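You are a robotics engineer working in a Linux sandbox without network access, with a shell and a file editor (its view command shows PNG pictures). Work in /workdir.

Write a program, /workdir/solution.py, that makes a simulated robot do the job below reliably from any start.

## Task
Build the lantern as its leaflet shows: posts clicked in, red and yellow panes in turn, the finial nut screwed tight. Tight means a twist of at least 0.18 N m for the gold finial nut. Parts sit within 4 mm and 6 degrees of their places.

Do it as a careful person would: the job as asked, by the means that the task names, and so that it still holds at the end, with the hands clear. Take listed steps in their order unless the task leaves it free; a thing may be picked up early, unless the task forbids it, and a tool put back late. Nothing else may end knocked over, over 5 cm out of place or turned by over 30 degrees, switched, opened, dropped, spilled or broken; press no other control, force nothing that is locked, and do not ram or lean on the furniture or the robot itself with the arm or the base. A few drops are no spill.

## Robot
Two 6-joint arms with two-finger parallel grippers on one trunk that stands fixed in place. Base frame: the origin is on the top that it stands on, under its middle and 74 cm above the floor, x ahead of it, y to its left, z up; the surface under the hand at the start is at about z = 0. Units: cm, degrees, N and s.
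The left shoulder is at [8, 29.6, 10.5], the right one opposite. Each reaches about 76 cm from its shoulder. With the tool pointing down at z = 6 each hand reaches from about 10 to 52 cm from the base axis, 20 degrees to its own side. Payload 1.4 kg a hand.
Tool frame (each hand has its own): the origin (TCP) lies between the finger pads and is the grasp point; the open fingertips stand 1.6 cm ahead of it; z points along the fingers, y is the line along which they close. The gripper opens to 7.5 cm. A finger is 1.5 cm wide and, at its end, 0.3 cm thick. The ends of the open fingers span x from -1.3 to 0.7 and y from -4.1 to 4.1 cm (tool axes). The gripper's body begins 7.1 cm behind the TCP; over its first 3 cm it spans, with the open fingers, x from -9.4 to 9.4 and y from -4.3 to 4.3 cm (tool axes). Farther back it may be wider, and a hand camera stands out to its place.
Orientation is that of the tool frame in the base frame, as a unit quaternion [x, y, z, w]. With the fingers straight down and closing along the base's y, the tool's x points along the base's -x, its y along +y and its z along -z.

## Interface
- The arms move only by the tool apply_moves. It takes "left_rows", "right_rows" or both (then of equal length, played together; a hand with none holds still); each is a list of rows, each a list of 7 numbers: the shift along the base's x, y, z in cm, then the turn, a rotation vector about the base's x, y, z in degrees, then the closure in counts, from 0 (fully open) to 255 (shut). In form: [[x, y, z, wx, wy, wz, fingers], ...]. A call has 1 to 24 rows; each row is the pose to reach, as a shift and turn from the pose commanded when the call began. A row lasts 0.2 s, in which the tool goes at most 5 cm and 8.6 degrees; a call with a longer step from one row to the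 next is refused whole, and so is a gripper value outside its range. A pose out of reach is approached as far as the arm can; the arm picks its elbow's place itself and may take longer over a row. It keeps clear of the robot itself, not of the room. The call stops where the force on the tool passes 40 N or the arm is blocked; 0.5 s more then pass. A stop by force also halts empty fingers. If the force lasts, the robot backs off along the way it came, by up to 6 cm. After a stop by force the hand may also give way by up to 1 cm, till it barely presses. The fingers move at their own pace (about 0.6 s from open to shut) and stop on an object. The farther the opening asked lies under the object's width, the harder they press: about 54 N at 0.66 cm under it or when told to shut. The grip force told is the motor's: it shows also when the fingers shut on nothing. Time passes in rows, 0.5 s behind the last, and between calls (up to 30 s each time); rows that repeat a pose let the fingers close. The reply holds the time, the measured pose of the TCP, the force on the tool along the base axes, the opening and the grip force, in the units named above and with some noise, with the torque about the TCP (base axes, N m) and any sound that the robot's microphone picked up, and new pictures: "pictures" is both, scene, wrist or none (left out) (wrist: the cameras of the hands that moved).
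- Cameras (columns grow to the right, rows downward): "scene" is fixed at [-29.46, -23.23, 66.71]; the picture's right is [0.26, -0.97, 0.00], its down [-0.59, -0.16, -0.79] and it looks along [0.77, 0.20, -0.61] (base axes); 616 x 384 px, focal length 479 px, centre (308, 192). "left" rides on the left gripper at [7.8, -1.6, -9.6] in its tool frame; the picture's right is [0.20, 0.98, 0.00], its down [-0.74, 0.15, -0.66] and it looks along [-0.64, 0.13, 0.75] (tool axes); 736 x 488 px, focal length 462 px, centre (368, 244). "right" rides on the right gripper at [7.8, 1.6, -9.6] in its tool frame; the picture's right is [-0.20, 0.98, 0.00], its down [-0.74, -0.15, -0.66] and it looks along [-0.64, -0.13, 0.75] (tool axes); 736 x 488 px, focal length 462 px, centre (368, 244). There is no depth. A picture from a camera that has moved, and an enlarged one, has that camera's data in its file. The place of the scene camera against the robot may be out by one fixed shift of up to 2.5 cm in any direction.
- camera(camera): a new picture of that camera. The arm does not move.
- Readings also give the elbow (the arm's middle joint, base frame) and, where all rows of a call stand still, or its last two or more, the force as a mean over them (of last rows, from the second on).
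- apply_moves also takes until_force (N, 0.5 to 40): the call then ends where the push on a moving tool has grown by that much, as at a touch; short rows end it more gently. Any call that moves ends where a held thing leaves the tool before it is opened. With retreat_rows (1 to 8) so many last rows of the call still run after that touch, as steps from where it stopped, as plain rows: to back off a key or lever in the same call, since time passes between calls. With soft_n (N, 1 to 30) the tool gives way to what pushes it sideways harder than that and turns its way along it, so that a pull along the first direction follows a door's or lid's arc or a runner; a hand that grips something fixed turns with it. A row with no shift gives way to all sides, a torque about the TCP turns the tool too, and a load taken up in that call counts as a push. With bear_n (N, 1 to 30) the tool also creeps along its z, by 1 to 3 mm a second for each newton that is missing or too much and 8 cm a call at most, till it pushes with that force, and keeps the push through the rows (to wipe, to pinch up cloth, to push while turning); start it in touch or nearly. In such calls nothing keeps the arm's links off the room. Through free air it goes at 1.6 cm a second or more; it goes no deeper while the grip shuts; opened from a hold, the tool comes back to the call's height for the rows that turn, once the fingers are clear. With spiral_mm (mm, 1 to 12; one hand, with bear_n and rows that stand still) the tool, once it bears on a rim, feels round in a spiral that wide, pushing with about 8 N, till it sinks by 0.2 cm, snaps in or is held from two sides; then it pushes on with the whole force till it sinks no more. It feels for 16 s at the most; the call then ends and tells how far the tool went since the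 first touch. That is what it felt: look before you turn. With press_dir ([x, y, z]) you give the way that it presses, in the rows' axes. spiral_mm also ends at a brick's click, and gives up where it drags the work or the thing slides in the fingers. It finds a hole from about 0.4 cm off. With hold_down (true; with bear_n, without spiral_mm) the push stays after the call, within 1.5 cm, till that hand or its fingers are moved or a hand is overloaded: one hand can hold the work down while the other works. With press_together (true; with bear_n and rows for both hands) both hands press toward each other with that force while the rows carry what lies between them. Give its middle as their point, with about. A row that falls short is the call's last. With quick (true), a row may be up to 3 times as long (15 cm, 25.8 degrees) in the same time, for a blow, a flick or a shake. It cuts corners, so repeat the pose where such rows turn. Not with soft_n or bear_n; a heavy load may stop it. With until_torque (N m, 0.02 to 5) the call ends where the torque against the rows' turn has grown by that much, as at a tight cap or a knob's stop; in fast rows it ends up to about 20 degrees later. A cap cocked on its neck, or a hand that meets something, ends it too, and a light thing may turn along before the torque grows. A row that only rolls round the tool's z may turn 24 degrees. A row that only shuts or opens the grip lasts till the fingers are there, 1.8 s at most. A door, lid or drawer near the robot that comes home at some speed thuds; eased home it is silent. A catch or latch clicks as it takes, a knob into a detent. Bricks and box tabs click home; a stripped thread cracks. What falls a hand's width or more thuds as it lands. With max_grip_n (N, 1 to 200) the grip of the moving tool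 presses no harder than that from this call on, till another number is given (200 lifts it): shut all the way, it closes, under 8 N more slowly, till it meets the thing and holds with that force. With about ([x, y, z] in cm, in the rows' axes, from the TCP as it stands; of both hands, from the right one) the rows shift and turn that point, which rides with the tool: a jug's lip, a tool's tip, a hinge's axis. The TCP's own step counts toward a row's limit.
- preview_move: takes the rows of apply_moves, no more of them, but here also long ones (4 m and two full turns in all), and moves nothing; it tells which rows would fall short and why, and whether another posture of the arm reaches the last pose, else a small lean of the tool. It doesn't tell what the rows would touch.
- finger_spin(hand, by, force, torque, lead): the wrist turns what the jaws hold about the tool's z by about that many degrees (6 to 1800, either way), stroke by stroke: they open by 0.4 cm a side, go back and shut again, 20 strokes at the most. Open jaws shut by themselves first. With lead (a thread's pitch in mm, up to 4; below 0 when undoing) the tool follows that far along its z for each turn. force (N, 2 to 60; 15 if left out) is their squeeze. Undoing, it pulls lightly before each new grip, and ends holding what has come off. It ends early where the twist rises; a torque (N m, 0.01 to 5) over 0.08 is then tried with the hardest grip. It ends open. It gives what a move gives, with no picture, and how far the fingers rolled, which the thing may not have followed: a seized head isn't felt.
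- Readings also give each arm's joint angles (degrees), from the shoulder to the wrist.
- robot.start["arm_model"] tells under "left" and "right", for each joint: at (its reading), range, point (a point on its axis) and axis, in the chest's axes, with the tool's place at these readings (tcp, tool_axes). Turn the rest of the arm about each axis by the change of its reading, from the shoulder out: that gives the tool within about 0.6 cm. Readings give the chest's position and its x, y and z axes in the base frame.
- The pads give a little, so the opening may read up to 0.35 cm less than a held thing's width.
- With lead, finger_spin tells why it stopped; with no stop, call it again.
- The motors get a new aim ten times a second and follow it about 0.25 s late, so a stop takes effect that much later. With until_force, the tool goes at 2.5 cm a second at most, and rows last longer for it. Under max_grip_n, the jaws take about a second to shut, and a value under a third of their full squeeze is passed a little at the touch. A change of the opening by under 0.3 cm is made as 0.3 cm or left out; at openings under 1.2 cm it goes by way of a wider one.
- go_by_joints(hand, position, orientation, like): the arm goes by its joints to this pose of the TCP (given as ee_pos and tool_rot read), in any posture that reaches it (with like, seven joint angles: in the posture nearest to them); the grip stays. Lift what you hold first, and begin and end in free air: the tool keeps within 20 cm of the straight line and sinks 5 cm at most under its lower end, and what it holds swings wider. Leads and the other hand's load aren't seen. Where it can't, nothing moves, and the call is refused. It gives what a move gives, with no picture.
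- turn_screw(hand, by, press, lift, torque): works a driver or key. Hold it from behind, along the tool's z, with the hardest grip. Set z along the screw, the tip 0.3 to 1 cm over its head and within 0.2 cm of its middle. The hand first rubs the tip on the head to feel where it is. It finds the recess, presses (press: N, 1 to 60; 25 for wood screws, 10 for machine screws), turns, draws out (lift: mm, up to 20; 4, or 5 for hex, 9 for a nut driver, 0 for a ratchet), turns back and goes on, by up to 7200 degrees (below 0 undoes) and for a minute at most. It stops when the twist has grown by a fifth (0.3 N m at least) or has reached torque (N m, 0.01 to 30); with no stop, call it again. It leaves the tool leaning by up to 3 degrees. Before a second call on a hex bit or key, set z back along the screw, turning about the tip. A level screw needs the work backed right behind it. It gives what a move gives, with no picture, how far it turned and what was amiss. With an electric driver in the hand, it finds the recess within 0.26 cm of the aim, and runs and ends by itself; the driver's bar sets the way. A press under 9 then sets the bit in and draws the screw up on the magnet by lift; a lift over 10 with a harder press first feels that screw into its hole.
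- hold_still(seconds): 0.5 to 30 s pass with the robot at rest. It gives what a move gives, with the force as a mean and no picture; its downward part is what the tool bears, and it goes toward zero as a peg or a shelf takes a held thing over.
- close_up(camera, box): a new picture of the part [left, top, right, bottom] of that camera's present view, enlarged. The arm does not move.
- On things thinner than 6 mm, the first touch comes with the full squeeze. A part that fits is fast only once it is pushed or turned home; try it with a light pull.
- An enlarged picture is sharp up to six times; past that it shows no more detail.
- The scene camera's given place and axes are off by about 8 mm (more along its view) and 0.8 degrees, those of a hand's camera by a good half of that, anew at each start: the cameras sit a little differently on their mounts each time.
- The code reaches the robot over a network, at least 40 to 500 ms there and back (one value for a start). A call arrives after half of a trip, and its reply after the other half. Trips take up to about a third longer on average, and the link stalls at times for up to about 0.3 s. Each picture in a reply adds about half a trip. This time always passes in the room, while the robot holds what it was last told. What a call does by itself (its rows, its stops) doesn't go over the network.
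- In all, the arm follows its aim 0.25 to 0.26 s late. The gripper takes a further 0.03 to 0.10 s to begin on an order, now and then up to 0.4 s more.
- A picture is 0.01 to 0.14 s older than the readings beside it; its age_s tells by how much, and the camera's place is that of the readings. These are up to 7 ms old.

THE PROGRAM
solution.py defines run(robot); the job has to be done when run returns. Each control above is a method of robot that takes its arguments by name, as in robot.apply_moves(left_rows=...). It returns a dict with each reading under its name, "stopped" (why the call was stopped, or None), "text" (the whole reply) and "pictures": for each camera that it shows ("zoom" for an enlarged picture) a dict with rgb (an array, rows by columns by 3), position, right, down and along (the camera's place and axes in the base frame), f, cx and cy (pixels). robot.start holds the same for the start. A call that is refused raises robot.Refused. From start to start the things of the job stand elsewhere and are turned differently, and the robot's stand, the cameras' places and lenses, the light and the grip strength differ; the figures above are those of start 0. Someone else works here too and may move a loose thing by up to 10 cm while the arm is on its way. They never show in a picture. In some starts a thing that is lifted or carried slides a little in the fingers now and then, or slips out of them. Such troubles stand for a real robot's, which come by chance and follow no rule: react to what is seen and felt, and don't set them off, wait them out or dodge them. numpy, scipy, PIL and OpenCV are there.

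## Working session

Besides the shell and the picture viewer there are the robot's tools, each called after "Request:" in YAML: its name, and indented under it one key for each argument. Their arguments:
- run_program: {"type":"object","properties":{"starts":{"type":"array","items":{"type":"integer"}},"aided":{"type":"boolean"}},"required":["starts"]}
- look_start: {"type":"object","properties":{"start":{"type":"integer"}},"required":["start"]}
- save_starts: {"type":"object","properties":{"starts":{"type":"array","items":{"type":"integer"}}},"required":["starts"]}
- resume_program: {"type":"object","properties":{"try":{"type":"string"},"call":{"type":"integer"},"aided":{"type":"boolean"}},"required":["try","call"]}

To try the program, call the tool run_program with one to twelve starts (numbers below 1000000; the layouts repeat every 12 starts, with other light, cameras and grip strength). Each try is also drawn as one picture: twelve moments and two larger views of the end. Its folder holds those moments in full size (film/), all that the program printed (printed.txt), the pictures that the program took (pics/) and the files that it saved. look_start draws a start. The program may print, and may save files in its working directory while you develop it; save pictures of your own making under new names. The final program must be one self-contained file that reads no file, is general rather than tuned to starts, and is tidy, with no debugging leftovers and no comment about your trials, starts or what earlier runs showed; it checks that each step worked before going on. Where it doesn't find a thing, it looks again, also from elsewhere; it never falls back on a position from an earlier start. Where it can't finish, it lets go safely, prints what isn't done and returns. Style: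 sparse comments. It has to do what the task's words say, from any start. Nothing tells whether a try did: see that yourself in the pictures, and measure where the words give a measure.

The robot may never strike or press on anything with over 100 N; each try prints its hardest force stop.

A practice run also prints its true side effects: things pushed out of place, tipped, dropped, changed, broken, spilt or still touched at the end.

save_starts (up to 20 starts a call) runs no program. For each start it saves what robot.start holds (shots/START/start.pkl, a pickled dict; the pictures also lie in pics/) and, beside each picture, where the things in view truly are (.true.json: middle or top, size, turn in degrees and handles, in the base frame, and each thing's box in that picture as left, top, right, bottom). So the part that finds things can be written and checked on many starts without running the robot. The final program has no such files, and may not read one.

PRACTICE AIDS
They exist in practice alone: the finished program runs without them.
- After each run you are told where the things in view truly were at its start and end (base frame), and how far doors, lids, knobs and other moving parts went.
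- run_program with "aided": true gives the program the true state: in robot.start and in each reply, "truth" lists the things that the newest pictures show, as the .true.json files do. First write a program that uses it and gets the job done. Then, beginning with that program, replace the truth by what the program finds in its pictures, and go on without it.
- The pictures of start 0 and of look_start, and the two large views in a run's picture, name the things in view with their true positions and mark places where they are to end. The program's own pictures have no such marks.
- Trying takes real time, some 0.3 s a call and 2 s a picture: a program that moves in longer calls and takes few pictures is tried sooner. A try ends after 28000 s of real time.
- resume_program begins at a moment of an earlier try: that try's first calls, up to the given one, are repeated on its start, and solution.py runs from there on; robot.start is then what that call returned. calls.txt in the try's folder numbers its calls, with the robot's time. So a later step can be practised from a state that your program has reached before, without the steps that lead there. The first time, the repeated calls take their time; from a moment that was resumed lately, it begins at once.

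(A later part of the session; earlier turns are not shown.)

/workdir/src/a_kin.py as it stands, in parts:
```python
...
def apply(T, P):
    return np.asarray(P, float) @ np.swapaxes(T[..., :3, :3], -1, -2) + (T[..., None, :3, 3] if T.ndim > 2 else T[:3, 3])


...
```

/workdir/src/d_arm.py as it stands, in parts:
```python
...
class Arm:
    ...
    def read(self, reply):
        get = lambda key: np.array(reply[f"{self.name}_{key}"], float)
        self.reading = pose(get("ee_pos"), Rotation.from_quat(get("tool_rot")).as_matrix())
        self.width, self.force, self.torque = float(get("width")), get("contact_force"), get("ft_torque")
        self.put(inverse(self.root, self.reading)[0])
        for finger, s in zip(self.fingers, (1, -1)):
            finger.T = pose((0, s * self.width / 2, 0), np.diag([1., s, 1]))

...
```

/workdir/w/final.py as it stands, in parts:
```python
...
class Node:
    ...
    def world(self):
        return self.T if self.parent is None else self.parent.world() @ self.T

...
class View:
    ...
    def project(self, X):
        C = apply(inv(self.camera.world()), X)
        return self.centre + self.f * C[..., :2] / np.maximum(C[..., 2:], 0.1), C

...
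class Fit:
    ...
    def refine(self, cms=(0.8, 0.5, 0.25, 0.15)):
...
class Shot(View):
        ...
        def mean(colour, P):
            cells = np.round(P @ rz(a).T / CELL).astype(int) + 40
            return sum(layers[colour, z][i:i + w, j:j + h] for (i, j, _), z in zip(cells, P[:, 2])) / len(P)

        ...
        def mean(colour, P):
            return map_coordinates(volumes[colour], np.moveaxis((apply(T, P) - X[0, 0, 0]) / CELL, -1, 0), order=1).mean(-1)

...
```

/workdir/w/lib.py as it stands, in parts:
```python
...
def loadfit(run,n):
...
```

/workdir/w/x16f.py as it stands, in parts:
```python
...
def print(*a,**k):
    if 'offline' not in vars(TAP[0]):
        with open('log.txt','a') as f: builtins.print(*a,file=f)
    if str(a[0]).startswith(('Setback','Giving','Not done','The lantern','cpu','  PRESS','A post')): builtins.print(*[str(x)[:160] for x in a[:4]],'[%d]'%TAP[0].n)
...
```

View /tmp/m.png

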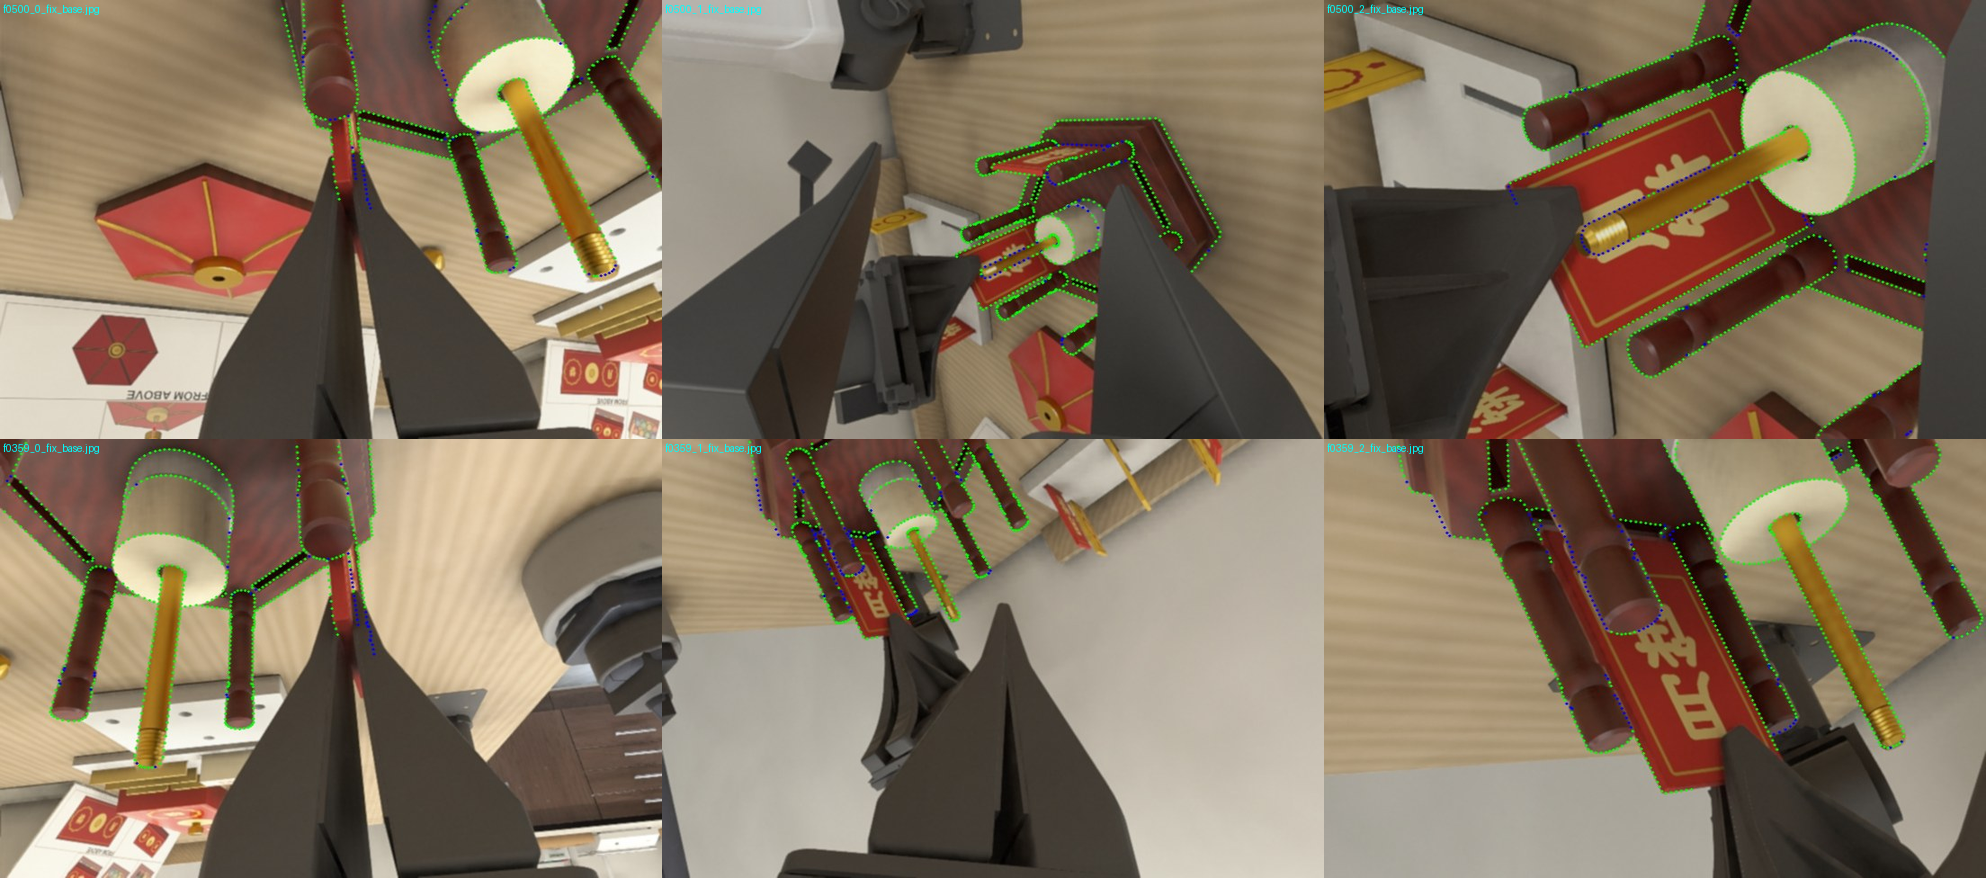

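```bash
cd /workdir && cat > w/t79.py <<'EOF'
import sys
sys.path.insert(0,'w')
exec(open('w/lib.py').read())
run=sys.argv[1];tiles=[]
for n in map(int,sys.argv[2:]):
    fit,_=loadfit(run,n);fit.refine([0.5,0.25,0.15])
    v=fit.looks[0][0];base=[t for t in fit.looks[0][1] if t.kind=='base'][0];held=[t for t in fit.looks[0][1] if t.parent is not None and t.parent.kind=='palm'][0]
    print(n,'in hand',held.T[:3,3].round(2),held.T[:3,:3].round(3).tolist())
    print('  camera',v.node.T[:3,3].round(2) if hasattr(v,'node') else vars(v).keys())
    f=np.array([(-2.53,.195,0),(2.53,.195,0),(2.53,.195,9.1),(-2.53,.195,9.1)])
    b=v.project(apply(held.world(),f))[0];b2=v.project(apply(held.world(),f*(1,-1,1)))[0];c=b.mean(0).astype(int);k=4
    c=np.clip(c,(75,120),(660,360))
    im=cv2.resize(np.uint8(255*(np.clip(v.rgb[c[1]-120:c[1]+120,c[0]-75:c[0]+75],0,255)/255)**.6),None,fx=k,fy=k,interpolation=cv2.INTER_CUBIC)
    for P,col in((b,(0,255,255)),(b2,(0,255,0))): cv2.polylines(im,[np.round(((P-c+(75,120))+.5)*k-.5).astype(np.int32)],True,col,1)
    tiles.append(im)
Image.fromarray(np.hstack(tiles)).save('/tmp/m.png')
EOF
python3 w/t79.py runs/056_start364 359 459 500
```

```text
359 in hand [2.29 0.2  8.17] [[-0.943, -0.014, -0.331], [-0.019, 1.0, 0.012], [0.331, 0.018, -0.943]]
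  camera dict_keys(['camera', 'f', 'centre', 'rgb', 'size', 'open', 'key'])
459 in hand [2.48 0.46 8.07] [[-0.938, -0.003, -0.345], [-0.0, 1.0, -0.009], [0.345, -0.008, -0.938]]
  camera dict_keys(['camera', 'f', 'centre', 'rgb', 'size', 'open', 'key'])
500 in hand [1.48 0.24 8.38] [[-0.965, -0.044, -0.257], [-0.046, 0.999, 0.002], [0.257, 0.014, -0.966]]
  camera dict_keys(['camera', 'f', 'centre', 'rgb', 'size', 'open', 'key'])
```

View /tmp/m.png

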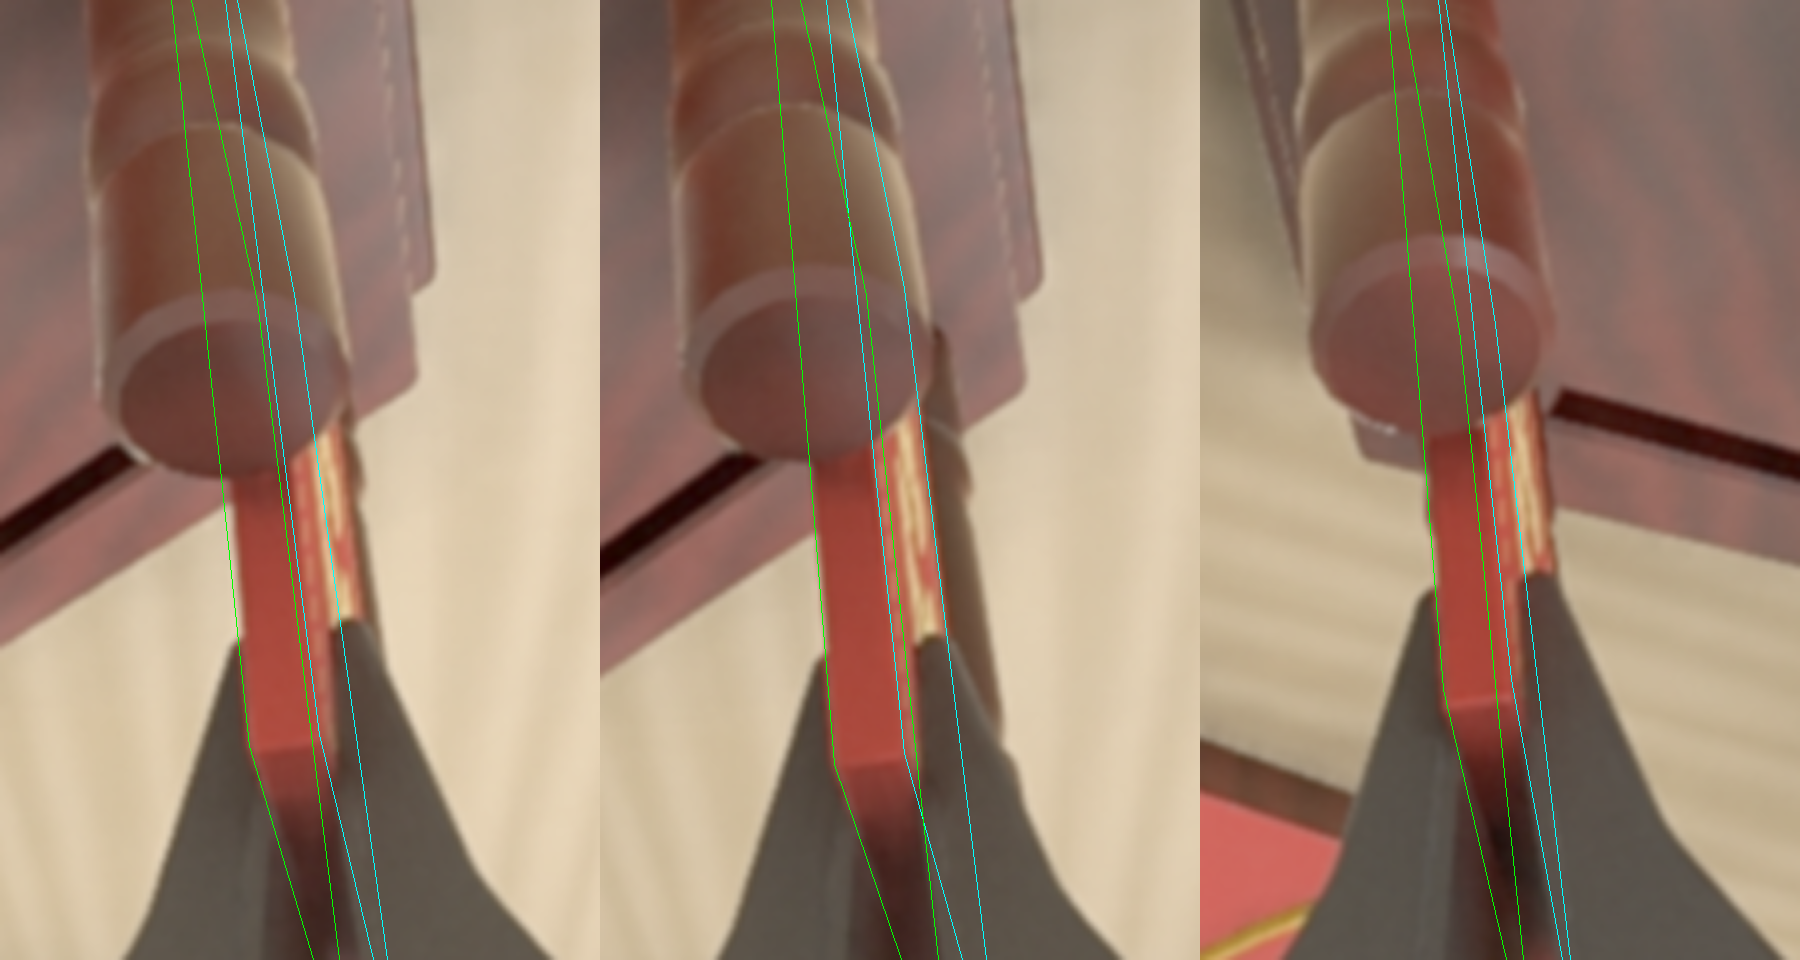

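```bash
cd /workdir && cat src/c_vision.py src/b_shapes.py
```

```text
# ------------------------------------------------------------------ vision

def spread(cm, degrees):
    """Information matrix of a pose with these standard deviations."""
    return np.diag(1 / np.r_[np.ones(3) * cm, rad(np.ones(3) * degrees)] ** 2)


class Node:
    """A frame with an estimated pose T in its parent, and perhaps a shape."""

    def __init__(self, kind, T, parent=None):
        self.kind, self.T, self.parent = kind, np.array(T, float), parent
        self.rest = self.T.copy()

    @property
    def pieces(self):
        return RING[round(self.axis[2])] if self.kind == "ring" else SHAPE.get(self.kind, [])

    def world(self):
        return self.T if self.parent is None else self.parent.world() @ self.T

    def chain(self):
        return [self] + (self.parent.chain() if self.parent else [])

    def attach(self, parent):
        T = self.world()
        self.parent, self.T = parent, T if parent is None else inv(parent.world()) @ T

    @property
    def place(self):
        return self.world()[:3, 3]

    @property
    def axis(self):
        return self.world()[:3, 2]


def tone(rgb):
    """Brightness, redness and yellowness on a log scale, where a colour cast is only an offset."""
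    v = np.log(np.asarray(rgb, np.float32) + 12)
    return v @ np.array([(0.2, 1, 0), (0.2, -1, 0.7), (0.2, 0, -0.7)], np.float32)


def camera_pose(picture):
    axes = np.array([picture["right"], picture["down"], picture["along"]], float).T
    return pose(picture["position"], Rotation.from_matrix(axes).as_matrix())


class View:
    """A picture and the node of the camera that took it."""

    def __init__(self, picture, camera):
        self.camera, self.f = camera, picture["f"]
        self.centre = np.array([picture["cx"], picture["cy"]]) - 0.5
        self.rgb = cv2.GaussianBlur(np.asarray(picture["rgb"], np.float32), (0, 0), 0.7)
        self.size = np.array(self.rgb.shape[1::-1])
        self.open = np.ones(self.rgb.shape[:2], np.uint8)

    def project(self, X):
        C = apply(inv(self.camera.world()), X)
        return self.centre + self.f * C[..., :2] / np.maximum(C[..., 2:], 0.1), C

    def rays(self, uv):
        d = np.concatenate([(uv - self.centre) / self.f, np.ones(np.shape(uv)[:-1] + (1,))], -1)
        return unit(d @ self.camera.world()[:3, :3].T)

    def inside(self, uv, margin=3):
        return ((uv > margin) & (uv < self.size - 1 - margin)).all(-1)

    def shows(self, uv, C):
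        return self.inside(uv) & (C[..., 2] > 3) & (sample(self.open, uv) > 0.5)


def sample(image, uv):
    uv = np.asarray(uv, np.float32)
    if not uv.size:
        return np.zeros(uv.shape[:-1] + image.shape[2:], np.float32)
    flat = np.clip(uv.reshape(len(uv), -1, 2), -9, 9999)
    return cv2.remap(image, flat, None, cv2.INTER_LINEAR, borderMode=cv2.BORDER_REPLICATE).reshape(uv.shape[:-1] + image.shape[2:])


def cast(eye, rays, things):
    """For each ray the distance, material and index of the first thing it meets."""
    far = np.where(rays[:, 2] < -0.01, -eye[2] / np.minimum(rays[:, 2], -0.01) + 1.5, 1e3)
    material, who = np.full(len(rays), MATERIAL["table"]), np.full(len(rays), -1)
    for k, thing in enumerate(things):
        T = thing.world()
        o, d = (eye - T[:3, 3]) @ T[:3, :3], rays @ T[:3, :3]
        for piece in thing.pieces:
            to = piece.centre - o
            along = d @ to
            near = np.flatnonzero((to @ to - along ** 2 < piece.radius ** 2) & (along > -piece.radius))
            if not len(near):
                continue
            slope = d[near] @ piece.planes[:, :3].T
            t = -(piece.planes[:, :3] @ o + piece.planes[:, 3]) / np.where(np.abs(slope) < 1e-9, 1e-9, slope)
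            enter, leave = np.where(slope < 0, t, -1e9).max(1), np.where(slope >= 0, t, 1e9).min(1)
            met = (enter < leave) & (enter > 0.5)
            enter = enter - 0.5 * piece.mark
            met &= enter < far[near]
            i = near[met]
            far[i], material[i], who[i] = enter[met], piece.material, k
    return far, material, who


class Outline:
    """Points along the visible outlines of some things in a view, with the contrast expected at each."""

    def __init__(self, view, targets, things, gap=5.0):
        self.view, self.targets = view, targets
        eye = view.camera.place
        rows = []
        for k, thing in enumerate(targets):
            T = thing.world()
            o = (eye - T[:3, 3]) @ T[:3, :3]
            for piece in thing.pieces:
                if piece.quiet:
                    continue
                A, B = piece.points[piece.ends[:, 0]], piece.points[piece.ends[:, 1]]
                rim = np.flatnonzero(((o - A) * piece.n1).sum(1) * ((o - A) * piece.n2).sum(1) < 0)
                A, B = A[rim], B[rim]
                sight = (A + B) / 2 - o
                out = np.cross(B - A, sight)
                length = norm(out, axis=1) / (sight ** 2).sum(1) * view.f
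                out = unit(out) * np.sign((out * (piece.n1 + piece.n2)[rim]).sum(1))[:, None]
                count = np.where(length < 1.5, 0, np.clip(np.round(length / gap), 1, 150)).astype(int)
                e = np.repeat(np.arange(len(rim)), count)
                s = (np.arange(len(e)) - np.repeat(np.cumsum(count) - count, count) + 0.5) / count[e]
                rows.append(np.c_[A[e] + s[:, None] * (B - A)[e], out[e] @ T[:3, :3].T, np.full(len(e), k),
                                  np.full(len(e), piece.material), np.minimum(length[e] / count[e] / gap, 1)])
        rows = np.concatenate(rows)
        self.local, self.who = rows[:, :3], rows[:, 6].astype(int)
        uv, C = view.project(self.points())
        n = unit((rows[:, 3:6] @ view.camera.world()[:3, :3])[:, :2])
        ok = np.flatnonzero(view.shows(uv, C))
        depth, own = norm(C[ok], axis=1), rows[ok, 7].astype(int)
        step = max(1.5, view.f / 600)
        far, material, _ = cast(eye, view.rays(np.concatenate([uv[ok] + s * step * n[ok] for s in (-0.7, 1, 2.5)])), things)
        far, material = far.reshape(3, -1), material.reshape(3, -1)
        contrast = TONE[own] - TONE[material[1]]
        seen = (material[0] == own) & (far[0] > depth - 6) & (far[1] > depth - 0.6) & (material[2] == material[1])
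        seen &= (material[1] != MATERIAL["unknown"]) & (norm(contrast, axis=1) > 0.08)
        ok = ok[seen]
        self.local, self.who, self.normal, self.weight = self.local[ok], self.who[ok], n[ok], rows[ok, 8]
        self.contrast = contrast[seen]
        self.uv, self.depth = uv[ok], C[ok, 2]

    def points(self):
        T = np.array([t.world() for t in self.targets])[self.who]
        return np.einsum("nij,nj->ni", T[:, :3, :3], self.local) + T[:, :3, 3]

    def strength(self, step):
        """How well a step in tone, from outside to inside, matches the expected one: 0 to 1."""
        size = norm(self.contrast, axis=1)[:, None]
        along = np.einsum("nkc,nc->nk", step, self.contrast) / size
        return np.clip(along / (0.45 * size), 0, 1) * np.clip(along / (norm(step, axis=2) + 1e-6), 0, 1) ** 2, along

    def search(self, reach, keep=3):
        """Offsets along the normal of the best few edges near each point, and their strengths."""
        s = np.arange(-reach - 5, reach + 6)
        tangent = self.normal[:, ::-1] * (1, -1)
        at = self.uv[:, None] + s[:, None] * self.normal[:, None]
        rgb = sum(sample(self.view.rgb, at + t * tangent[:, None]) for t in (-1.2, 0, 1.2)) / 3
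        shade = tone(rgb)
        value, along = self.strength(shade[:, :-4] - shade[:, 4:])
        peak = np.zeros_like(value)
        peak[:, 1:-1] = (along[:, 1:-1] >= along[:, :-2]) & (along[:, 1:-1] > along[:, 2:])
        value = (value + 0.02 * np.clip(along, 0, 2)) * peak * self.view.inside(at[:, 2:-2], 1)
        value[:, :3] = value[:, -3:] = 0
        best = np.argsort(-value, 1)[:, :keep]
        value = np.take_along_axis(value, best, 1)
        row = np.arange(len(best))[:, None, None]
        window = rgb[row, np.clip(best[..., None] + 2 + np.arange(-3, 4), 0, len(s) - 1)]
        jump = window[:, :, :2].mean(2) - window[:, :, -2:].mean(2)
        rise = np.einsum("nkwc,nkc->nkw", window[:, :, :-1] - window[:, :, 1:], jump)
        rise = np.clip(rise - 0.3 * rise.max(2, keepdims=True), 0, None) + 1e-6
        return s[best + 2] + rise @ (np.arange(6) - 2.5) / rise.sum(2), np.where(value > 0.15, value, 0)

    def best_shift(self, reach, pick=None):
        """The shift of the picture, up to reach pixels, that fits the outline best."""
        k = max(1, int(reach / 14))
        small = cv2.GaussianBlur(tone(self.view.rgb), (0, 0), 0.9 * k)
        s = np.arange(-reach, reach + 1, 1.5 * k)
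        shifts = np.stack(np.meshgrid(s, s), -1).reshape(-1, 2)
        at, n = self.uv[:, None] + shifts, 1.8 * k * self.normal[:, None]
        value = self.strength(sample(small, at - n) - sample(small, at + n))[0]
        score = self.weight @ np.where(self.view.inside(at), value, 0.25) / self.weight.sum()
        i = np.argmax(score - 0.06 * (shifts ** 2).sum(1) / reach ** 2)
        return shifts[i], score[i]


def twist_of(T):
    return np.r_[T[:3, 3], logm(T[:3, :3])]


class Fit:
    """Moves the free nodes till the outlines of the targets lie on the edges in the pictures.

    looks: (view, targets) pairs. free: for each node its expected pose and the information on it.
    """

    def __init__(self, looks, free, things):
        self.looks, self.free, self.things = looks, free, things
        self.nodes = list(free)

    def outlines(self, gap):
        found = [Outline(view, targets, self.things, gap) for view, targets in self.looks if targets]
        return [o for o in found if len(o.uv)]

    def slopes(self, o, normal):
        """Pixel positions, and how their offsets along the normal change with each free node."""
        X = o.points()
        uv, C = o.view.project(X)
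        g = np.c_[normal, -(normal * C[:, :2]).sum(1) / C[:, 2]] * (o.view.f / C[:, 2:]) @ o.view.camera.world()[:3, :3].T
        J = np.zeros((len(X), len(self.nodes), 6))
        cameras = o.view.camera.chain()
        for i, node in enumerate(self.nodes):
            sign = np.array([node in t.chain() for t in o.targets], float)[o.who] - (node in cameras)
            if sign.any():
                T = node.world()
                J[:, i] = sign[:, None] * np.c_[g @ T[:3, :3], np.cross(X - T[:3, 3], g) @ T[:3, :3]]
        return uv, J.reshape(len(X), -1)

    def step(self, terms):
        n = 6 * len(self.nodes)
        H, b = np.zeros((n, n)), np.zeros(n)
        for i, node in enumerate(self.nodes):
            T0, info = self.free[node]
            s = slice(6 * i, 6 * i + 6)
            D = inv(T0) @ node.T
            A = np.eye(6)
            A[:3, :3] = D[:3, :3]
            A[3:, 3:] = expm(logm(D[:3, :3]) / 2)
            H[s, s], b[s] = A.T @ info @ A, -A.T @ info @ twist_of(D)
        for J, miss, w in terms:
            H += J.T @ (J * w[:, None])
            b += J.T @ (w * miss)
        for node, d in zip(self.nodes, np.linalg.solve(H, b).reshape(-1, 6)):
            node.T = node.T @ pose(d[:3], expm(d[3:]))

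    def share(self, o):
        """Weights such that a long outline does not count as endless evidence."""
        total = np.bincount(o.who, o.weight, len(o.targets))
        most = np.array([120 if t.kind == "base" else 40 for t in o.targets])
        return o.weight * np.minimum(1, most / np.maximum(total, 1))[o.who]

    def rough(self, cm):
        """Slides each view's outlines as a whole onto the picture."""
        jobs = [(o, o.uv + o.best_shift(np.clip(cm * o.view.f / np.median(o.depth), 8, 200))[0])
                for o in self.outlines(10.0)]
        for _ in range(3):
            terms = []
            for o, goal in jobs:
                for axis in np.eye(2):
                    uv, J = self.slopes(o, np.tile(axis, (len(goal), 1)))
                    terms.append((J, (goal - uv) @ axis, self.share(o) / (o.view.f / 15) ** 2))
            self.step(terms)
        return self

    def refine(self, cms=(0.8, 0.5, 0.25, 0.15)):
        for cm in cms:
            jobs = []
            for o in self.outlines(7.0 if cm > 0.3 else 5.0):
                scale = o.view.f / o.depth
                reach = int(np.clip(cm * np.median(scale), 4, 60))
                offset, value = o.search(reach)
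                jobs.append((o, offset + (o.uv * o.normal).sum(1)[:, None], value, reach, np.hypot(0.5, 0.02 * scale)))
            for shrink in (0.6, 0.4, 0.3, 0.2):
                terms = []
                for o, goal, value, reach, noise in jobs:
                    uv, J = self.slopes(o, o.normal)
                    miss = goal - (uv * o.normal).sum(1)[:, None]
                    width = np.maximum(shrink * reach, 1.5 * noise)[:, None]
                    like = value / (1 + (miss / width) ** 2) ** 2
                    k = np.argmax(like, 1)[:, None]
                    miss, like = np.take_along_axis(miss, k, 1)[:, 0], np.take_along_axis(like, k, 1)[:, 0]
                    terms.append((J, miss, self.share(o) * like * (1.5 / width[:, 0]) ** 2))
                self.step(terms)
        self.found = {}
        for o, goal, value, reach, noise in jobs:
            miss = goal - (o.view.project(o.points())[0] * o.normal).sum(1)[:, None]
            hit = ((np.abs(miss) < 2.5 * noise[:, None]) & (value > 0.25)).any(1)
            weight = o.weight * np.minimum(norm(o.contrast, axis=1) / 0.3, 1)
            for k, thing in enumerate(o.targets):
                self.found[o.view, thing] = np.array([weight[(o.who == k) & hit].sum(), weight[o.who == k].sum()])
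        self.jobs = jobs
        return self

    def best_of(self, *methods):
        """Runs each method from the present poses, and keeps the result that the pictures support best."""
        start, tried = [node.T for node in self.nodes], []
        for method in methods:
            for node, T in zip(self.nodes, start):
                node.T = T
            method()
            share, length = self.support()
            tried.append((share * length / (length + 8), [node.T for node in self.nodes], self.found, self.jobs))
        _, poses, self.found, self.jobs = max(tried, key=lambda trial: trial[0])
        for node, T in zip(self.nodes, poses):
            node.T = T

    def support(self, things=None, view=None):
        """The share of the outline that lies on edges, and the outline's length in points."""
        hit, total = sum((n for (v, t), n in self.found.items()
                          if (things is None or t in things) and view in (None, v)), np.zeros(2))
        return hit / max(total, 1e-6), total


# ------------------------------------------------------------------ shapes

# Brightness, redness and yellowness of each material against the table's (see tone).
TONES = {
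    "table": (0, 0, 0), "wood": (-0.4, 0.28, -0.11), "post": (-0.66, 0.37, -0.05), "hole": (-1.05, 0.42, -0.11), "white": (0.17, -0.12, -0.15),
    "red": (-0.33, 0.9, -0.1), "yellow": (-0.24, 0.14, 0.67), "gold": (-0.27, 0.16, 0.6), "cream": (0.2, -0.09, -0.05),
    "tan": (0.03, -0.04, -0.005), "grey": (0.03, -0.075, -0.09), "hand": (-0.57, -0.08, -0.13), "unknown": (0, 0, 0)}
MATERIAL = {name: i for i, name in enumerate(TONES)}
TONE = np.array(list(TONES.values()))
DECK, CIRCLE, APOTHEM, ROOF_SEAT, NUT_SEAT, ROD_TOP = 2.6, 7.23, 6.26, 9.9, 13.5, 14.3


class Piece:
    """A convex piece of a thing. Marks lie on a surface; quiet pieces only hide others."""

    def __init__(self, points, material, mark=False, quiet=False):
        self.points = P = np.asarray(points, float)
        self.material, self.mark, self.quiet = MATERIAL[material], mark, quiet or material == "unknown"
        hull = ConvexHull(P)
        self.planes = np.unique(np.round(hull.equations, 4), axis=0)
        face = np.repeat(np.arange(len(hull.simplices)), 3)
        other = hull.neighbors.ravel()
        n1, n2 = hull.equations[face, :3], hull.equations[other, :3]
        keep = (face < other) & ((n1 * n2).sum(1) < 0.99995)
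        self.ends = hull.simplices[:, [[1, 2], [0, 2], [0, 1]]].reshape(-1, 2)[keep]
        self.n1, self.n2 = n1[keep], n2[keep]
        self.centre = (P.min(0) + P.max(0)) / 2
        self.radius = norm(P - self.centre, axis=1).max()


def lathe(profile, n=24, at=(0, 0)):
    a = np.arange(n) * 2 * np.pi / n
    return np.array([(at[0] + r * np.cos(t), at[1] + r * np.sin(t), z) for z, r in profile for t in a])


def block(x, y, z0, z1, at=(0, 0)):
    return np.array([(at[0] + i * x / 2, at[1] + j * y / 2, z) for i in (-1, 1) for j in (-1, 1) for z in (z0, z1)])


def rounded(x, y, r, z0, z1):
    corner = lathe([(z0, r), (z1, r)], 8)
    return np.concatenate([corner + (i * (x / 2 - r), j * (y / 2 - r), 0) for i in (-1, 1) for j in (-1, 1)])


SHAPE = {
    "base": [Piece(lathe([(0.1, 9.4), (0.76, 9.4), (0.82, 9.34)], 6), "wood"),
             Piece(lathe([(0.3, 8.95), (DECK - 0.06, 8.95), (DECK, 8.89)], 6), "wood"),
             Piece(lathe([(DECK, 0.38), (ROD_TOP - 0.15, 0.38), (ROD_TOP, 0.26)], 16), "gold")]
    + [Piece(lathe([(DECK - 0.02, 0.56), (DECK - 0.01, 0.56)], 16, (CIRCLE, 0)) @ rz(a).T, "hole", mark=True)
       for a in range(0, 360, 60)]
    + [Piece(block(0.51, 5.28, DECK - 0.02, DECK - 0.01, (APOTHEM, 0)) @ rz(a).T, "hole", mark=True)
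       for a in range(30, 360, 60)],
    "roof": [Piece(lathe([(0, 9.41), (1.1, 9.41)], 6), "wood"),
             Piece(lathe([(1.1, 9.41), (1.4, 3)], 6), "red"),
             Piece(lathe([(1.3, 5.5), (2.7, 1.9)], 6), "red", quiet=True),
             Piece(lathe([(2.1, 1.9), (3.58, 1.9)]), "red", quiet=True),
             Piece(lathe([(3.58, 1.9), (3.6, 1.9)]), "gold"),
             Piece(lathe([(3.6, 0.5), (3.61, 0.5)], 16), "hole", mark=True)],
    "post": [Piece(lathe(profile, 16), "post") for profile in (
        [(0, 0.3), (0.15, 0.44), (1.2, 0.44)], [(1.2, 0.675), (2.4, 0.675), (2.6, 0.565)],
        [(2.6, 0.565), (2.8, 0.675), (3.05, 0.675), (3.3, 0.605)], [(3.3, 0.605), (6.9, 0.605)],
        [(6.9, 0.605), (7.15, 0.675), (7.4, 0.675), (7.6, 0.565)], [(7.6, 0.565), (7.8, 0.675), (8.9, 0.675), (9, 0.575)])],
    "red": [Piece(block(5.06, 0.39, 0, 9.1), "red")],
    "yellow": [Piece(block(5.06, 0.39, 0, 9.1), "yellow")],
    "nut": [Piece(lathe([(0, 1.37), (1.44, 1.37)]), "gold"),
            Piece(lathe([(1.44, 0.58), (1.86, 0.97), (2.42, 1.19), (3, 1.07), (3.7, 0.32)]), "gold")],
    "post rack": [Piece(rounded(12, 19, 0.4, 0.17, 2), "white")],
    "pane rack": [Piece(rounded(16, 19, 0.4, 0.17, 2), "white")],
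    "finger": [Piece([(0.75, -0.08, 1.39), (0.75, 0.17, 1.39), (-0.51, -0.09, 1.38), (-0.51, 0.25, 1.38),
                      (0.79, 0.05, -1.31), (0.79, 0.63, -1.31), (-1.7, 0.4, -1.31)], "hand"),
               Piece([(-0.51, -0.09, 1.38), (0.79, 0.05, -1.31), (0.79, 0.63, -1.31), (-4.39, 0.12, -2.87), (-4.8, 1, -2.87),
                      (0.79, 2.2, -5.09), (0.23, 2.52, -6.77), (0.2, 0.4, -6.77), (-6.2, 0.5, -6.77), (-6.2, 1.8, -6.77)], "hand")],
    "palm": [Piece(points, "unknown") for points in (
        block(10.4, 9, -9.4, -6.7, (-4.3, 0)), block(11, 13, -7.4, -6.4, (-4.4, 0)), block(4, 4, -6.7, -4.9, (-7.8, 0)),
        lathe([(-24, 3.6), (-9, 3.2)], 8, (-4.4, 0)), block(7, 1.2, -12.6, -11.3, (2, 0)))],
    "lens": [Piece(block(3.6, 3.6, -3.4, 0), "unknown")]}


def discs(*rows):
    return [Piece(lathe([(z0, r), (z1, r)], 24 if r > 1 else 16), material, mark=r < 1) for z0, z1, r, material in rows]


# The ring's faces are bright only where they look up, so it has a shape for standing, lying and standing upside down.
RING = {1: discs((0, 1.4, 2.1, "grey"), (1.4, 4.38, 2, "tan"), (4.38, 4.4, 2, "cream"), (4.4, 4.41, 0.5, "gold")),
        0: discs((0, 0.02, 2.1, "tan"), (0.02, 1.4, 2.1, "white"), (1.4, 4.38, 2, "cream"), (4.38, 4.4, 2, "tan")),
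        -1: discs((-0.01, 0, 0.5, "hand"), (0, 0.02, 2.1, "white"), (0.02, 1.4, 2.1, "grey"), (1.4, 4.4, 2, "tan"))}
```

```bash
cd /workdir && cat src/d_arm.py | sed -n 1,250p
```

```text
# ------------------------------------------------------------ keeping clear

# Upright bodies of each thing: half sizes in x and y, bottom, top, corner radius. The widest ones are six-sided.
BULK = {
    "base": [(9.2, 9.2, 0, DECK, 9.2), (0.4, 0.4, 0, 14.3, 0.4)],
    "roof": [(9.2, 9.2, 0, 1.5, 9.2), (5.5, 5.5, 0, 2.1, 5.5), (3, 3, 0, 2.9, 3), (1.8, 1.8, 0, 3.7, 1.8)],
    "post": [(0.68, 0.68, 0, 9, 0.68)], "red": [(2.55, 0.2, 0, 9.1, 0)], "yellow": [(2.55, 0.2, 0, 9.1, 0)],
    "ring": [(2.07, 2.07, 0, 4.4, 2.07)], "nut": [(1.4, 1.4, 0, 3.7, 1.4)],
    "post rack": [(6, 9.5, 0, 2, 0)], "pane rack": [(8, 9.5, 0, 2, 0)],
    "trunk": [(5.3, 5.3, 0, 11, 5.3), (3, 3, 0, 150, 3)], "shoulder": [(5, 5, 0, 15, 5), (5.5, 10, 0, 1, 0), (5.5, 11, 4, 6, 3)]}
BIG = ("base", "roof", "post rack", "pane rack")
PANE_BALLS = [(x, 0, z, 0.35) for x in np.linspace(-2.25, 2.25, 6) for z in np.linspace(0.35, 8.7, 8)]
CARGO = {kind: np.array(balls, float) for kind, balls in {
    "post": [(0, 0, z, 0.7) for z in np.linspace(0.7, 8.3, 9)], "red": PANE_BALLS, "yellow": PANE_BALLS,
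    "ring": [(*p, 1) for p in lathe([(1, 1.2), (3.4, 1.2)], 6)], "nut": [(0, 0, 1, 1.5), (0, 0, 2.5, 1.2)],
    "roof": [(*p, 0.8) for p in np.r_[lathe([(0.7, 8.4)], 30), lathe([(0.7, 5.5), (0.7, 2.5)], 12)]]}.items()}
FINGER_BALLS = np.array([
    (x, t / 2, z, max(t / 2, 0.25)) for z, back, front, t, n in [
        (1.35, -0.6, 0.3, 0.35, 3), (0.8, -1.1, 0.45, 0.45, 3), (0.2, -1.7, 0.45, 0.55, 4), (-0.5, -2.4, 0.35, 0.7, 4),
        (-1.3, -3.1, 0.2, 0.9, 4), (-2.2, -4, 0, 1.2, 4), (-3.2, -5, -0.2, 1.5, 4), (-4.3, -6.3, -0.4, 1.9, 4),
        (-5.6, -8.8, -0.6, 2.2, 5)] for x in np.linspace(back, front, n)])
HAND_BALLS = np.array([(x, y, -7.9, 1.7) for x in (-8, -5.6, -3.2, -0.8) for y in (-5, -2.6, 0, 2.6, 5)]
                      + [(-4.4, 0, z, 3.5) for z in (-11, -14, -17, -20)] + [(x, 0, -12, 1.5) for x in (1, 3.5, 6)])
EASY = rad([(-88, -50, 40, 5, -64, -111), (88, 50, 150, 82, 64, 111)])
LEVER = np.array([45, 42, 35, 22, 18, 12])


def gap_to(thing, P):
    """Distance of points from a thing's bodies."""
    X = np.abs(apply(inv(thing.world()), P.reshape(-1, 3)) + (0, 0, 100)) - (0, 0, 100)
    best = np.full(len(X), 99.)
    for hx, hy, z0, z1, r in BULK[thing.kind]:
        a, b = X[:, 0] - hx + r, X[:, 1] - hy + r
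        side = np.hypot(np.maximum(a, 0), np.maximum(b, 0)) + np.minimum(np.maximum(a, b), 0) - r
        if r > 9:
            side = np.maximum(0.866 * X[:, 0] + 0.5 * X[:, 1], X[:, 1]) - 0.88 * r
        end = np.maximum(z0 - X[:, 2], X[:, 2] - z1)
        best = np.minimum(best, np.hypot(np.maximum(side, 0), np.maximum(end, 0)) + np.minimum(np.maximum(side, end), 0))
    return best.reshape(P.shape[:-1])


def extent(things, margin=0):
    """Corners of boxes round the things."""
    return np.concatenate([apply(t.world(), block(2 * (hx + margin), 2 * (hy + margin), z0 - margin, z1 + margin))
                           for t in things for hx, hy, z0, z1, _ in BULK[t.kind]])


def fence_round(points):
    return ConvexHull(np.asarray(points)[:, :2]).equations


def inside(fence, P):
    return -(P[..., :2] @ fence[:, :2].T + fence[:, 2]).max(-1)


class Room:
    """What is known to stand about, and the fences within which nothing else does."""

    def __init__(self, robot):
        self.arms = [Arm(robot, name, self) for name in HANDS]
        self.left, self.right = self.arms
        self.things, self.lost, self.seats = [], [], []
        self.fixed = [Node("trunk", np.eye(4))] + [Node("shoulder", pose(arm.root * (1, 1, 0))) for arm in self.arms]
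        self.home = []
        for arm in self.arms:
            P, r = arm.balls(arm.q[None])
            self.home.append(np.concatenate([P[0] + r[:, None] * d for d in lathe([(0, 1)], 8)]))
        self.home = np.concatenate(self.home)
        self.kit, self.floor, self.whim = np.zeros((0, 3)), 14.3, 0
        self.widen([])

    def widen(self, things):
        """Takes the ground under these things into the fences."""
        for thing in things:
            hx, hy, _, _, r = BULK[thing.kind][0]
            rim = lathe([(0, r + 2.5)], 12) if r else rounded(2 * hx + 5, 2 * hy + 5, 2.5, 0, 1)
            self.kit = np.r_[self.kit, apply(thing.world(), rim)]
        ground, low = np.r_[self.kit, block(20, 52, 0, 1, (2, 0))], self.home[self.home[:, 2] < 20]
        self.ground_fence, self.low_fence = fence_round(ground), fence_round(np.r_[ground, low[low[:, 0] > 25]])
        self.sides = (self.kit[:, 1] + 2).min(initial=-43.3), (self.kit[:, 1] - 2).max(initial=45)
        self.high_fence = fence_round(np.r_[self.kit, self.home, block(30, 78, 0, 1), block(1, 50, 0, 1, (58, 0))])

    def of(self, *kinds):
        return [t for t in self.things if t.kind in kinds]

    def obstacles(self):
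        """All that stands about; a big thing that is lost counts where it was last seen."""
        return self.things + self.fixed + [t for t in self.lost if t.chain()[-1].kind in BIG and t.place.any()]

    def family(self, thing):
        return [t for t in self.things if thing in t.chain()]

    def lose(self, part):
        """Notes that a part is not where it was thought to be."""
        part.attach(None)
        self.things.remove(part)
        self.lost.append(part)
        self.unseat(part)

    def unseat(self, part):
        for seat in self.seats:
            if seat.part is part:
                seat.part = None

    def other(self, arm):
        return self.right if arm is self.left else self.left

    def in_sight(self):
        return self.things + [n for arm in self.arms for n in (arm.hand, arm.camera, *arm.fingers)]


# -------------------------------------------------------------------- arms

class Arm:
    """One arm. Its readings differ from the truth: `hand` is the best estimate of the true tool pose."""

    def __init__(self, robot, name, room):
        self.robot, self.name, self.room = robot, name, room
        self.root = np.add(robot.start["arm_model"][name]["point"][0], robot.start["chest position"])
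        self.root[2] = robot.start["chest position"][2]
        self.hand = Node("palm", np.eye(4))
        self.fingers = [Node("finger", np.eye(4), self.hand) for _ in range(2)]
        self.zero, self.tool, self.shift, self.skew = np.zeros(6), np.eye(4), np.zeros(3), np.eye(3)
        self.held, self.span, self.closure = None, 0, 0
        self.lens = np.array([robot.start["pictures"][name][k] for k in ("cx", "cy", "f")])
        self.read(robot.start)
        self.command, self.ahead = self.reading.copy(), deg(self.q[0])
        self.mount = inv(self.reading) @ camera_pose(robot.start["pictures"][name])
        self.camera = Node("lens", self.mount, self.hand)
        self.random, self.clicked = np.random.default_rng(1), False

    def read(self, reply):
        get = lambda key: np.array(reply[f"{self.name}_{key}"], float)
        self.reading = pose(get("ee_pos"), Rotation.from_quat(get("tool_rot")).as_matrix())
        self.width, self.force, self.torque = float(get("width")), get("contact_force"), get("ft_torque")
        self.put(inverse(self.root, self.reading)[0])
        for finger, s in zip(self.fingers, (1, -1)):
            finger.T = pose((0, s * self.width / 2, 0), np.diag([1., s, 1]))

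    def put(self, q):
        self.q, self.hand.T = q, self.true(q)[0]

    def true(self, q):
        T, joints = forward(self.root, q + self.zero)
        T = T @ self.tool
        return pose(T[..., :3, 3] + self.shift, self.skew @ T[..., :3, :3]), joints

    def trust(self):
        """Keeps what a fit found about the hand's pose."""
        T = self.true(self.q)[0]
        self.shift = self.shift + self.hand.place - T[:3, 3]
        self.skew = expm(logm(self.hand.T[:3, :3] @ T[:3, :3].T @ self.skew))

    def solve(self, T):
        return inverse(self.root, pose(T[..., :3, 3] - self.shift, self.skew.T @ T[..., :3, :3]) @ inv(self.tool), self.zero)

    def to_read(self, T):
        """What the readings will show when the tool is truly at T."""
        return forward(self.root, self.solve(T)[0])[0]

    def balls(self, q, width=None, cargo=True):
        """Balls that fill the arm and what it carries; the arm's own big ones come first."""
        T, joints = self.true(q)
        width = self.width if width is None else width
        F = FINGER_BALLS + (0, width / 2, 0, 0)
        local = [[(*self.mount[:3, 3] - 1.2 * self.mount[:3, 2], 2.6)], HAND_BALLS, F, F * (1, -1, 1, 1)]
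        if cargo and self.held:
            local.append(np.c_[apply(self.held.T, CARGO[self.held.kind][:, :3]), CARGO[self.held.kind][:, 3]])
        local = np.concatenate(local)
        shoulder, elbow, pitch, wrist = joints
        limbs = [a + s * (b - a) for a, b, ss in ((shoulder, elbow, (0.5, 0.75, 1)), (elbow, pitch, (0.2, 0.4, 0.6, 0.8, 1)),
                                                  (pitch, wrist, (0.5, 1))) for s in ss]
        limbs.append(wrist + 6.5 * unit(np.cross(wrist - pitch, np.cross(UP, shoulder - self.root))))
        P = np.concatenate([np.stack(limbs, -2), apply(T, local[:, :3])], -2)
        return P, np.r_[np.full(len(limbs), 4.), local[:, 3]]

    def clearance(self, q, width=None, cargo=True, skip=(), beside=None):
        """For each posture the room around the arm in cm, less a share that grows away from the fingertips.

        beside: postures of the other arm to reckon with, if not its present one.
        """
        if len(q) > 500:
            return np.concatenate([self.clearance(half, width, cargo, skip, beside) for half in np.array_split(q, 2)])
        P, r = self.balls(q, width, cargo)
        room, big = self.room, r > 1.45
        grown = r + 0.8 * big
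        gap = P[..., 2] - room.floor + 0.5 * (r < 0.27)
        for thing in room.obstacles():
            if thing not in skip and self.hand not in thing.chain():
                E = extent([thing])
                near = (np.abs(P - (E.max(0) + E.min(0)) / 2) < np.ptp(E, axis=0) / 2 + grown[:, None] + 4).all(-1)
                gap[near] = np.minimum(gap[near], gap_to(thing, P[near]))
        ground, low, high = (inside(fence, P) for fence in (room.ground_fence, room.low_fence, room.high_fence))
        z = P[..., 2]
        fence = np.min([np.maximum(ground, z - 6.5), np.maximum(low + np.maximum(z - 8, 0) / 3, z - 21), high], 0) + 2
        fence[:, :3] = 99
        elbow_y = P[:, 2, 1] - np.outer((0, 4), np.cos(q[:, 1] + q[:, 2]) * np.sin(q[:, 0]))
        elbow_in = np.minimum(elbow_y - room.sides[0], room.sides[1] - elbow_y).min(0) - 4.2 - 3.5 * np.abs(np.cos(q[:, 0]))
        wrist_out = ((P[:, 9] - self.root) * turn(2, q[:, 0])[:, :, 0]).sum(1)
        upper, lens = unit(P[:, 2] - P[:, 0]), P[:, 11] - P[:, 2]
        lens_out = norm(lens - upper * np.clip((lens * upper).sum(1), -UPPER, 0)[:, None], axis=1) - 6.3
        gap = np.minimum(gap, fence) - grown
        gap = np.min([np.where(big | (gap > 0), gap, 10 * gap).min(-1), 4 * elbow_in, wrist_out - 6, 3 * lens_out], 0)
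        other = room.other(self)
        for posture in [other.q] if beside is None else beside:
            Q, s = other.balls(posture[None])
            mine, theirs = (np.flatnonzero((k > 1.75) | (np.arange(len(k)) % 4 == 0)) for k in (r, s))
            between = cdist(P[:, mine].reshape(-1, 3), Q[0, theirs]) - s[theirs]
            gap = np.minimum(gap, (between.min(1).reshape(len(q), -1) - r[mine]).min(1) - 2.5)
        return gap

    def connect(self, ends):
        """Postures from one end to the other, clear of everything and high where they can be; or None."""
        tight = np.minimum(self.clearance(ends) - 0.25, 1.5)

        def free(a, b):
            q = a + np.linspace(0, 1, int(norm((b - a) * LEVER) / 1.3) + 2)[:, None] * (b - a)
            need = np.minimum(1.5, (tight + 0.12 * norm((q[:, None] - ends) * LEVER, axis=2)).min(1))
            return all((self.clearance(q[k::3]) > need[k::3]).all() for k in range(min(3, len(q))))

        if norm((ends[1] - ends[0]) * LEVER) < 12 and free(*ends):
            return ends
        for scatter in (0.25, 0.5):
            s = np.clip(self.random.uniform(-0.3, 1.3, (400, 1)), 0, 1).repeat(6, 1)
            s[::3, 0] = self.random.permutation(s[::3, 0])
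            q = ends[0] + s * (ends[1] - ends[0]) + self.random.normal(0, scatter, (400, 6)) * self.random.uniform(0.1, 1, (400, 1))
            q = np.clip(q, LOW + 0.08, HIGH - 0.08)[(np.abs(q[:, 4]) < 1.3) & (q[:, 2] > 0.6)]
            q = np.r_[ends, q[self.clearance(q) > 2]]
            low = np.clip(16.5 - self.lowest(q), 0, 12) / 3
            cost = (norm((q[:, None] - q) * LEVER, axis=2) + 3) * (1 + np.maximum(low[:, None], low))
            checked = set()
            for _ in range(40):
                before = dijkstra(cost, indices=1, return_predecessors=True)[1]
                if before[0] < 0:
                    break
                path = [0]
                while path[-1] != 1:
                    path.append(before[path[-1]])
                for a, b in zip(path, path[1:]):
                    if (a, b) not in checked and not free(q[a], q[b]):
                        cost[a, b] = cost[b, a] = 0
                        break
                    checked.add((a, b))
                else:
                    return q[path]

    def way_out(self, q):
        """Short steps from a posture to one that is high up and has room around it."""
```

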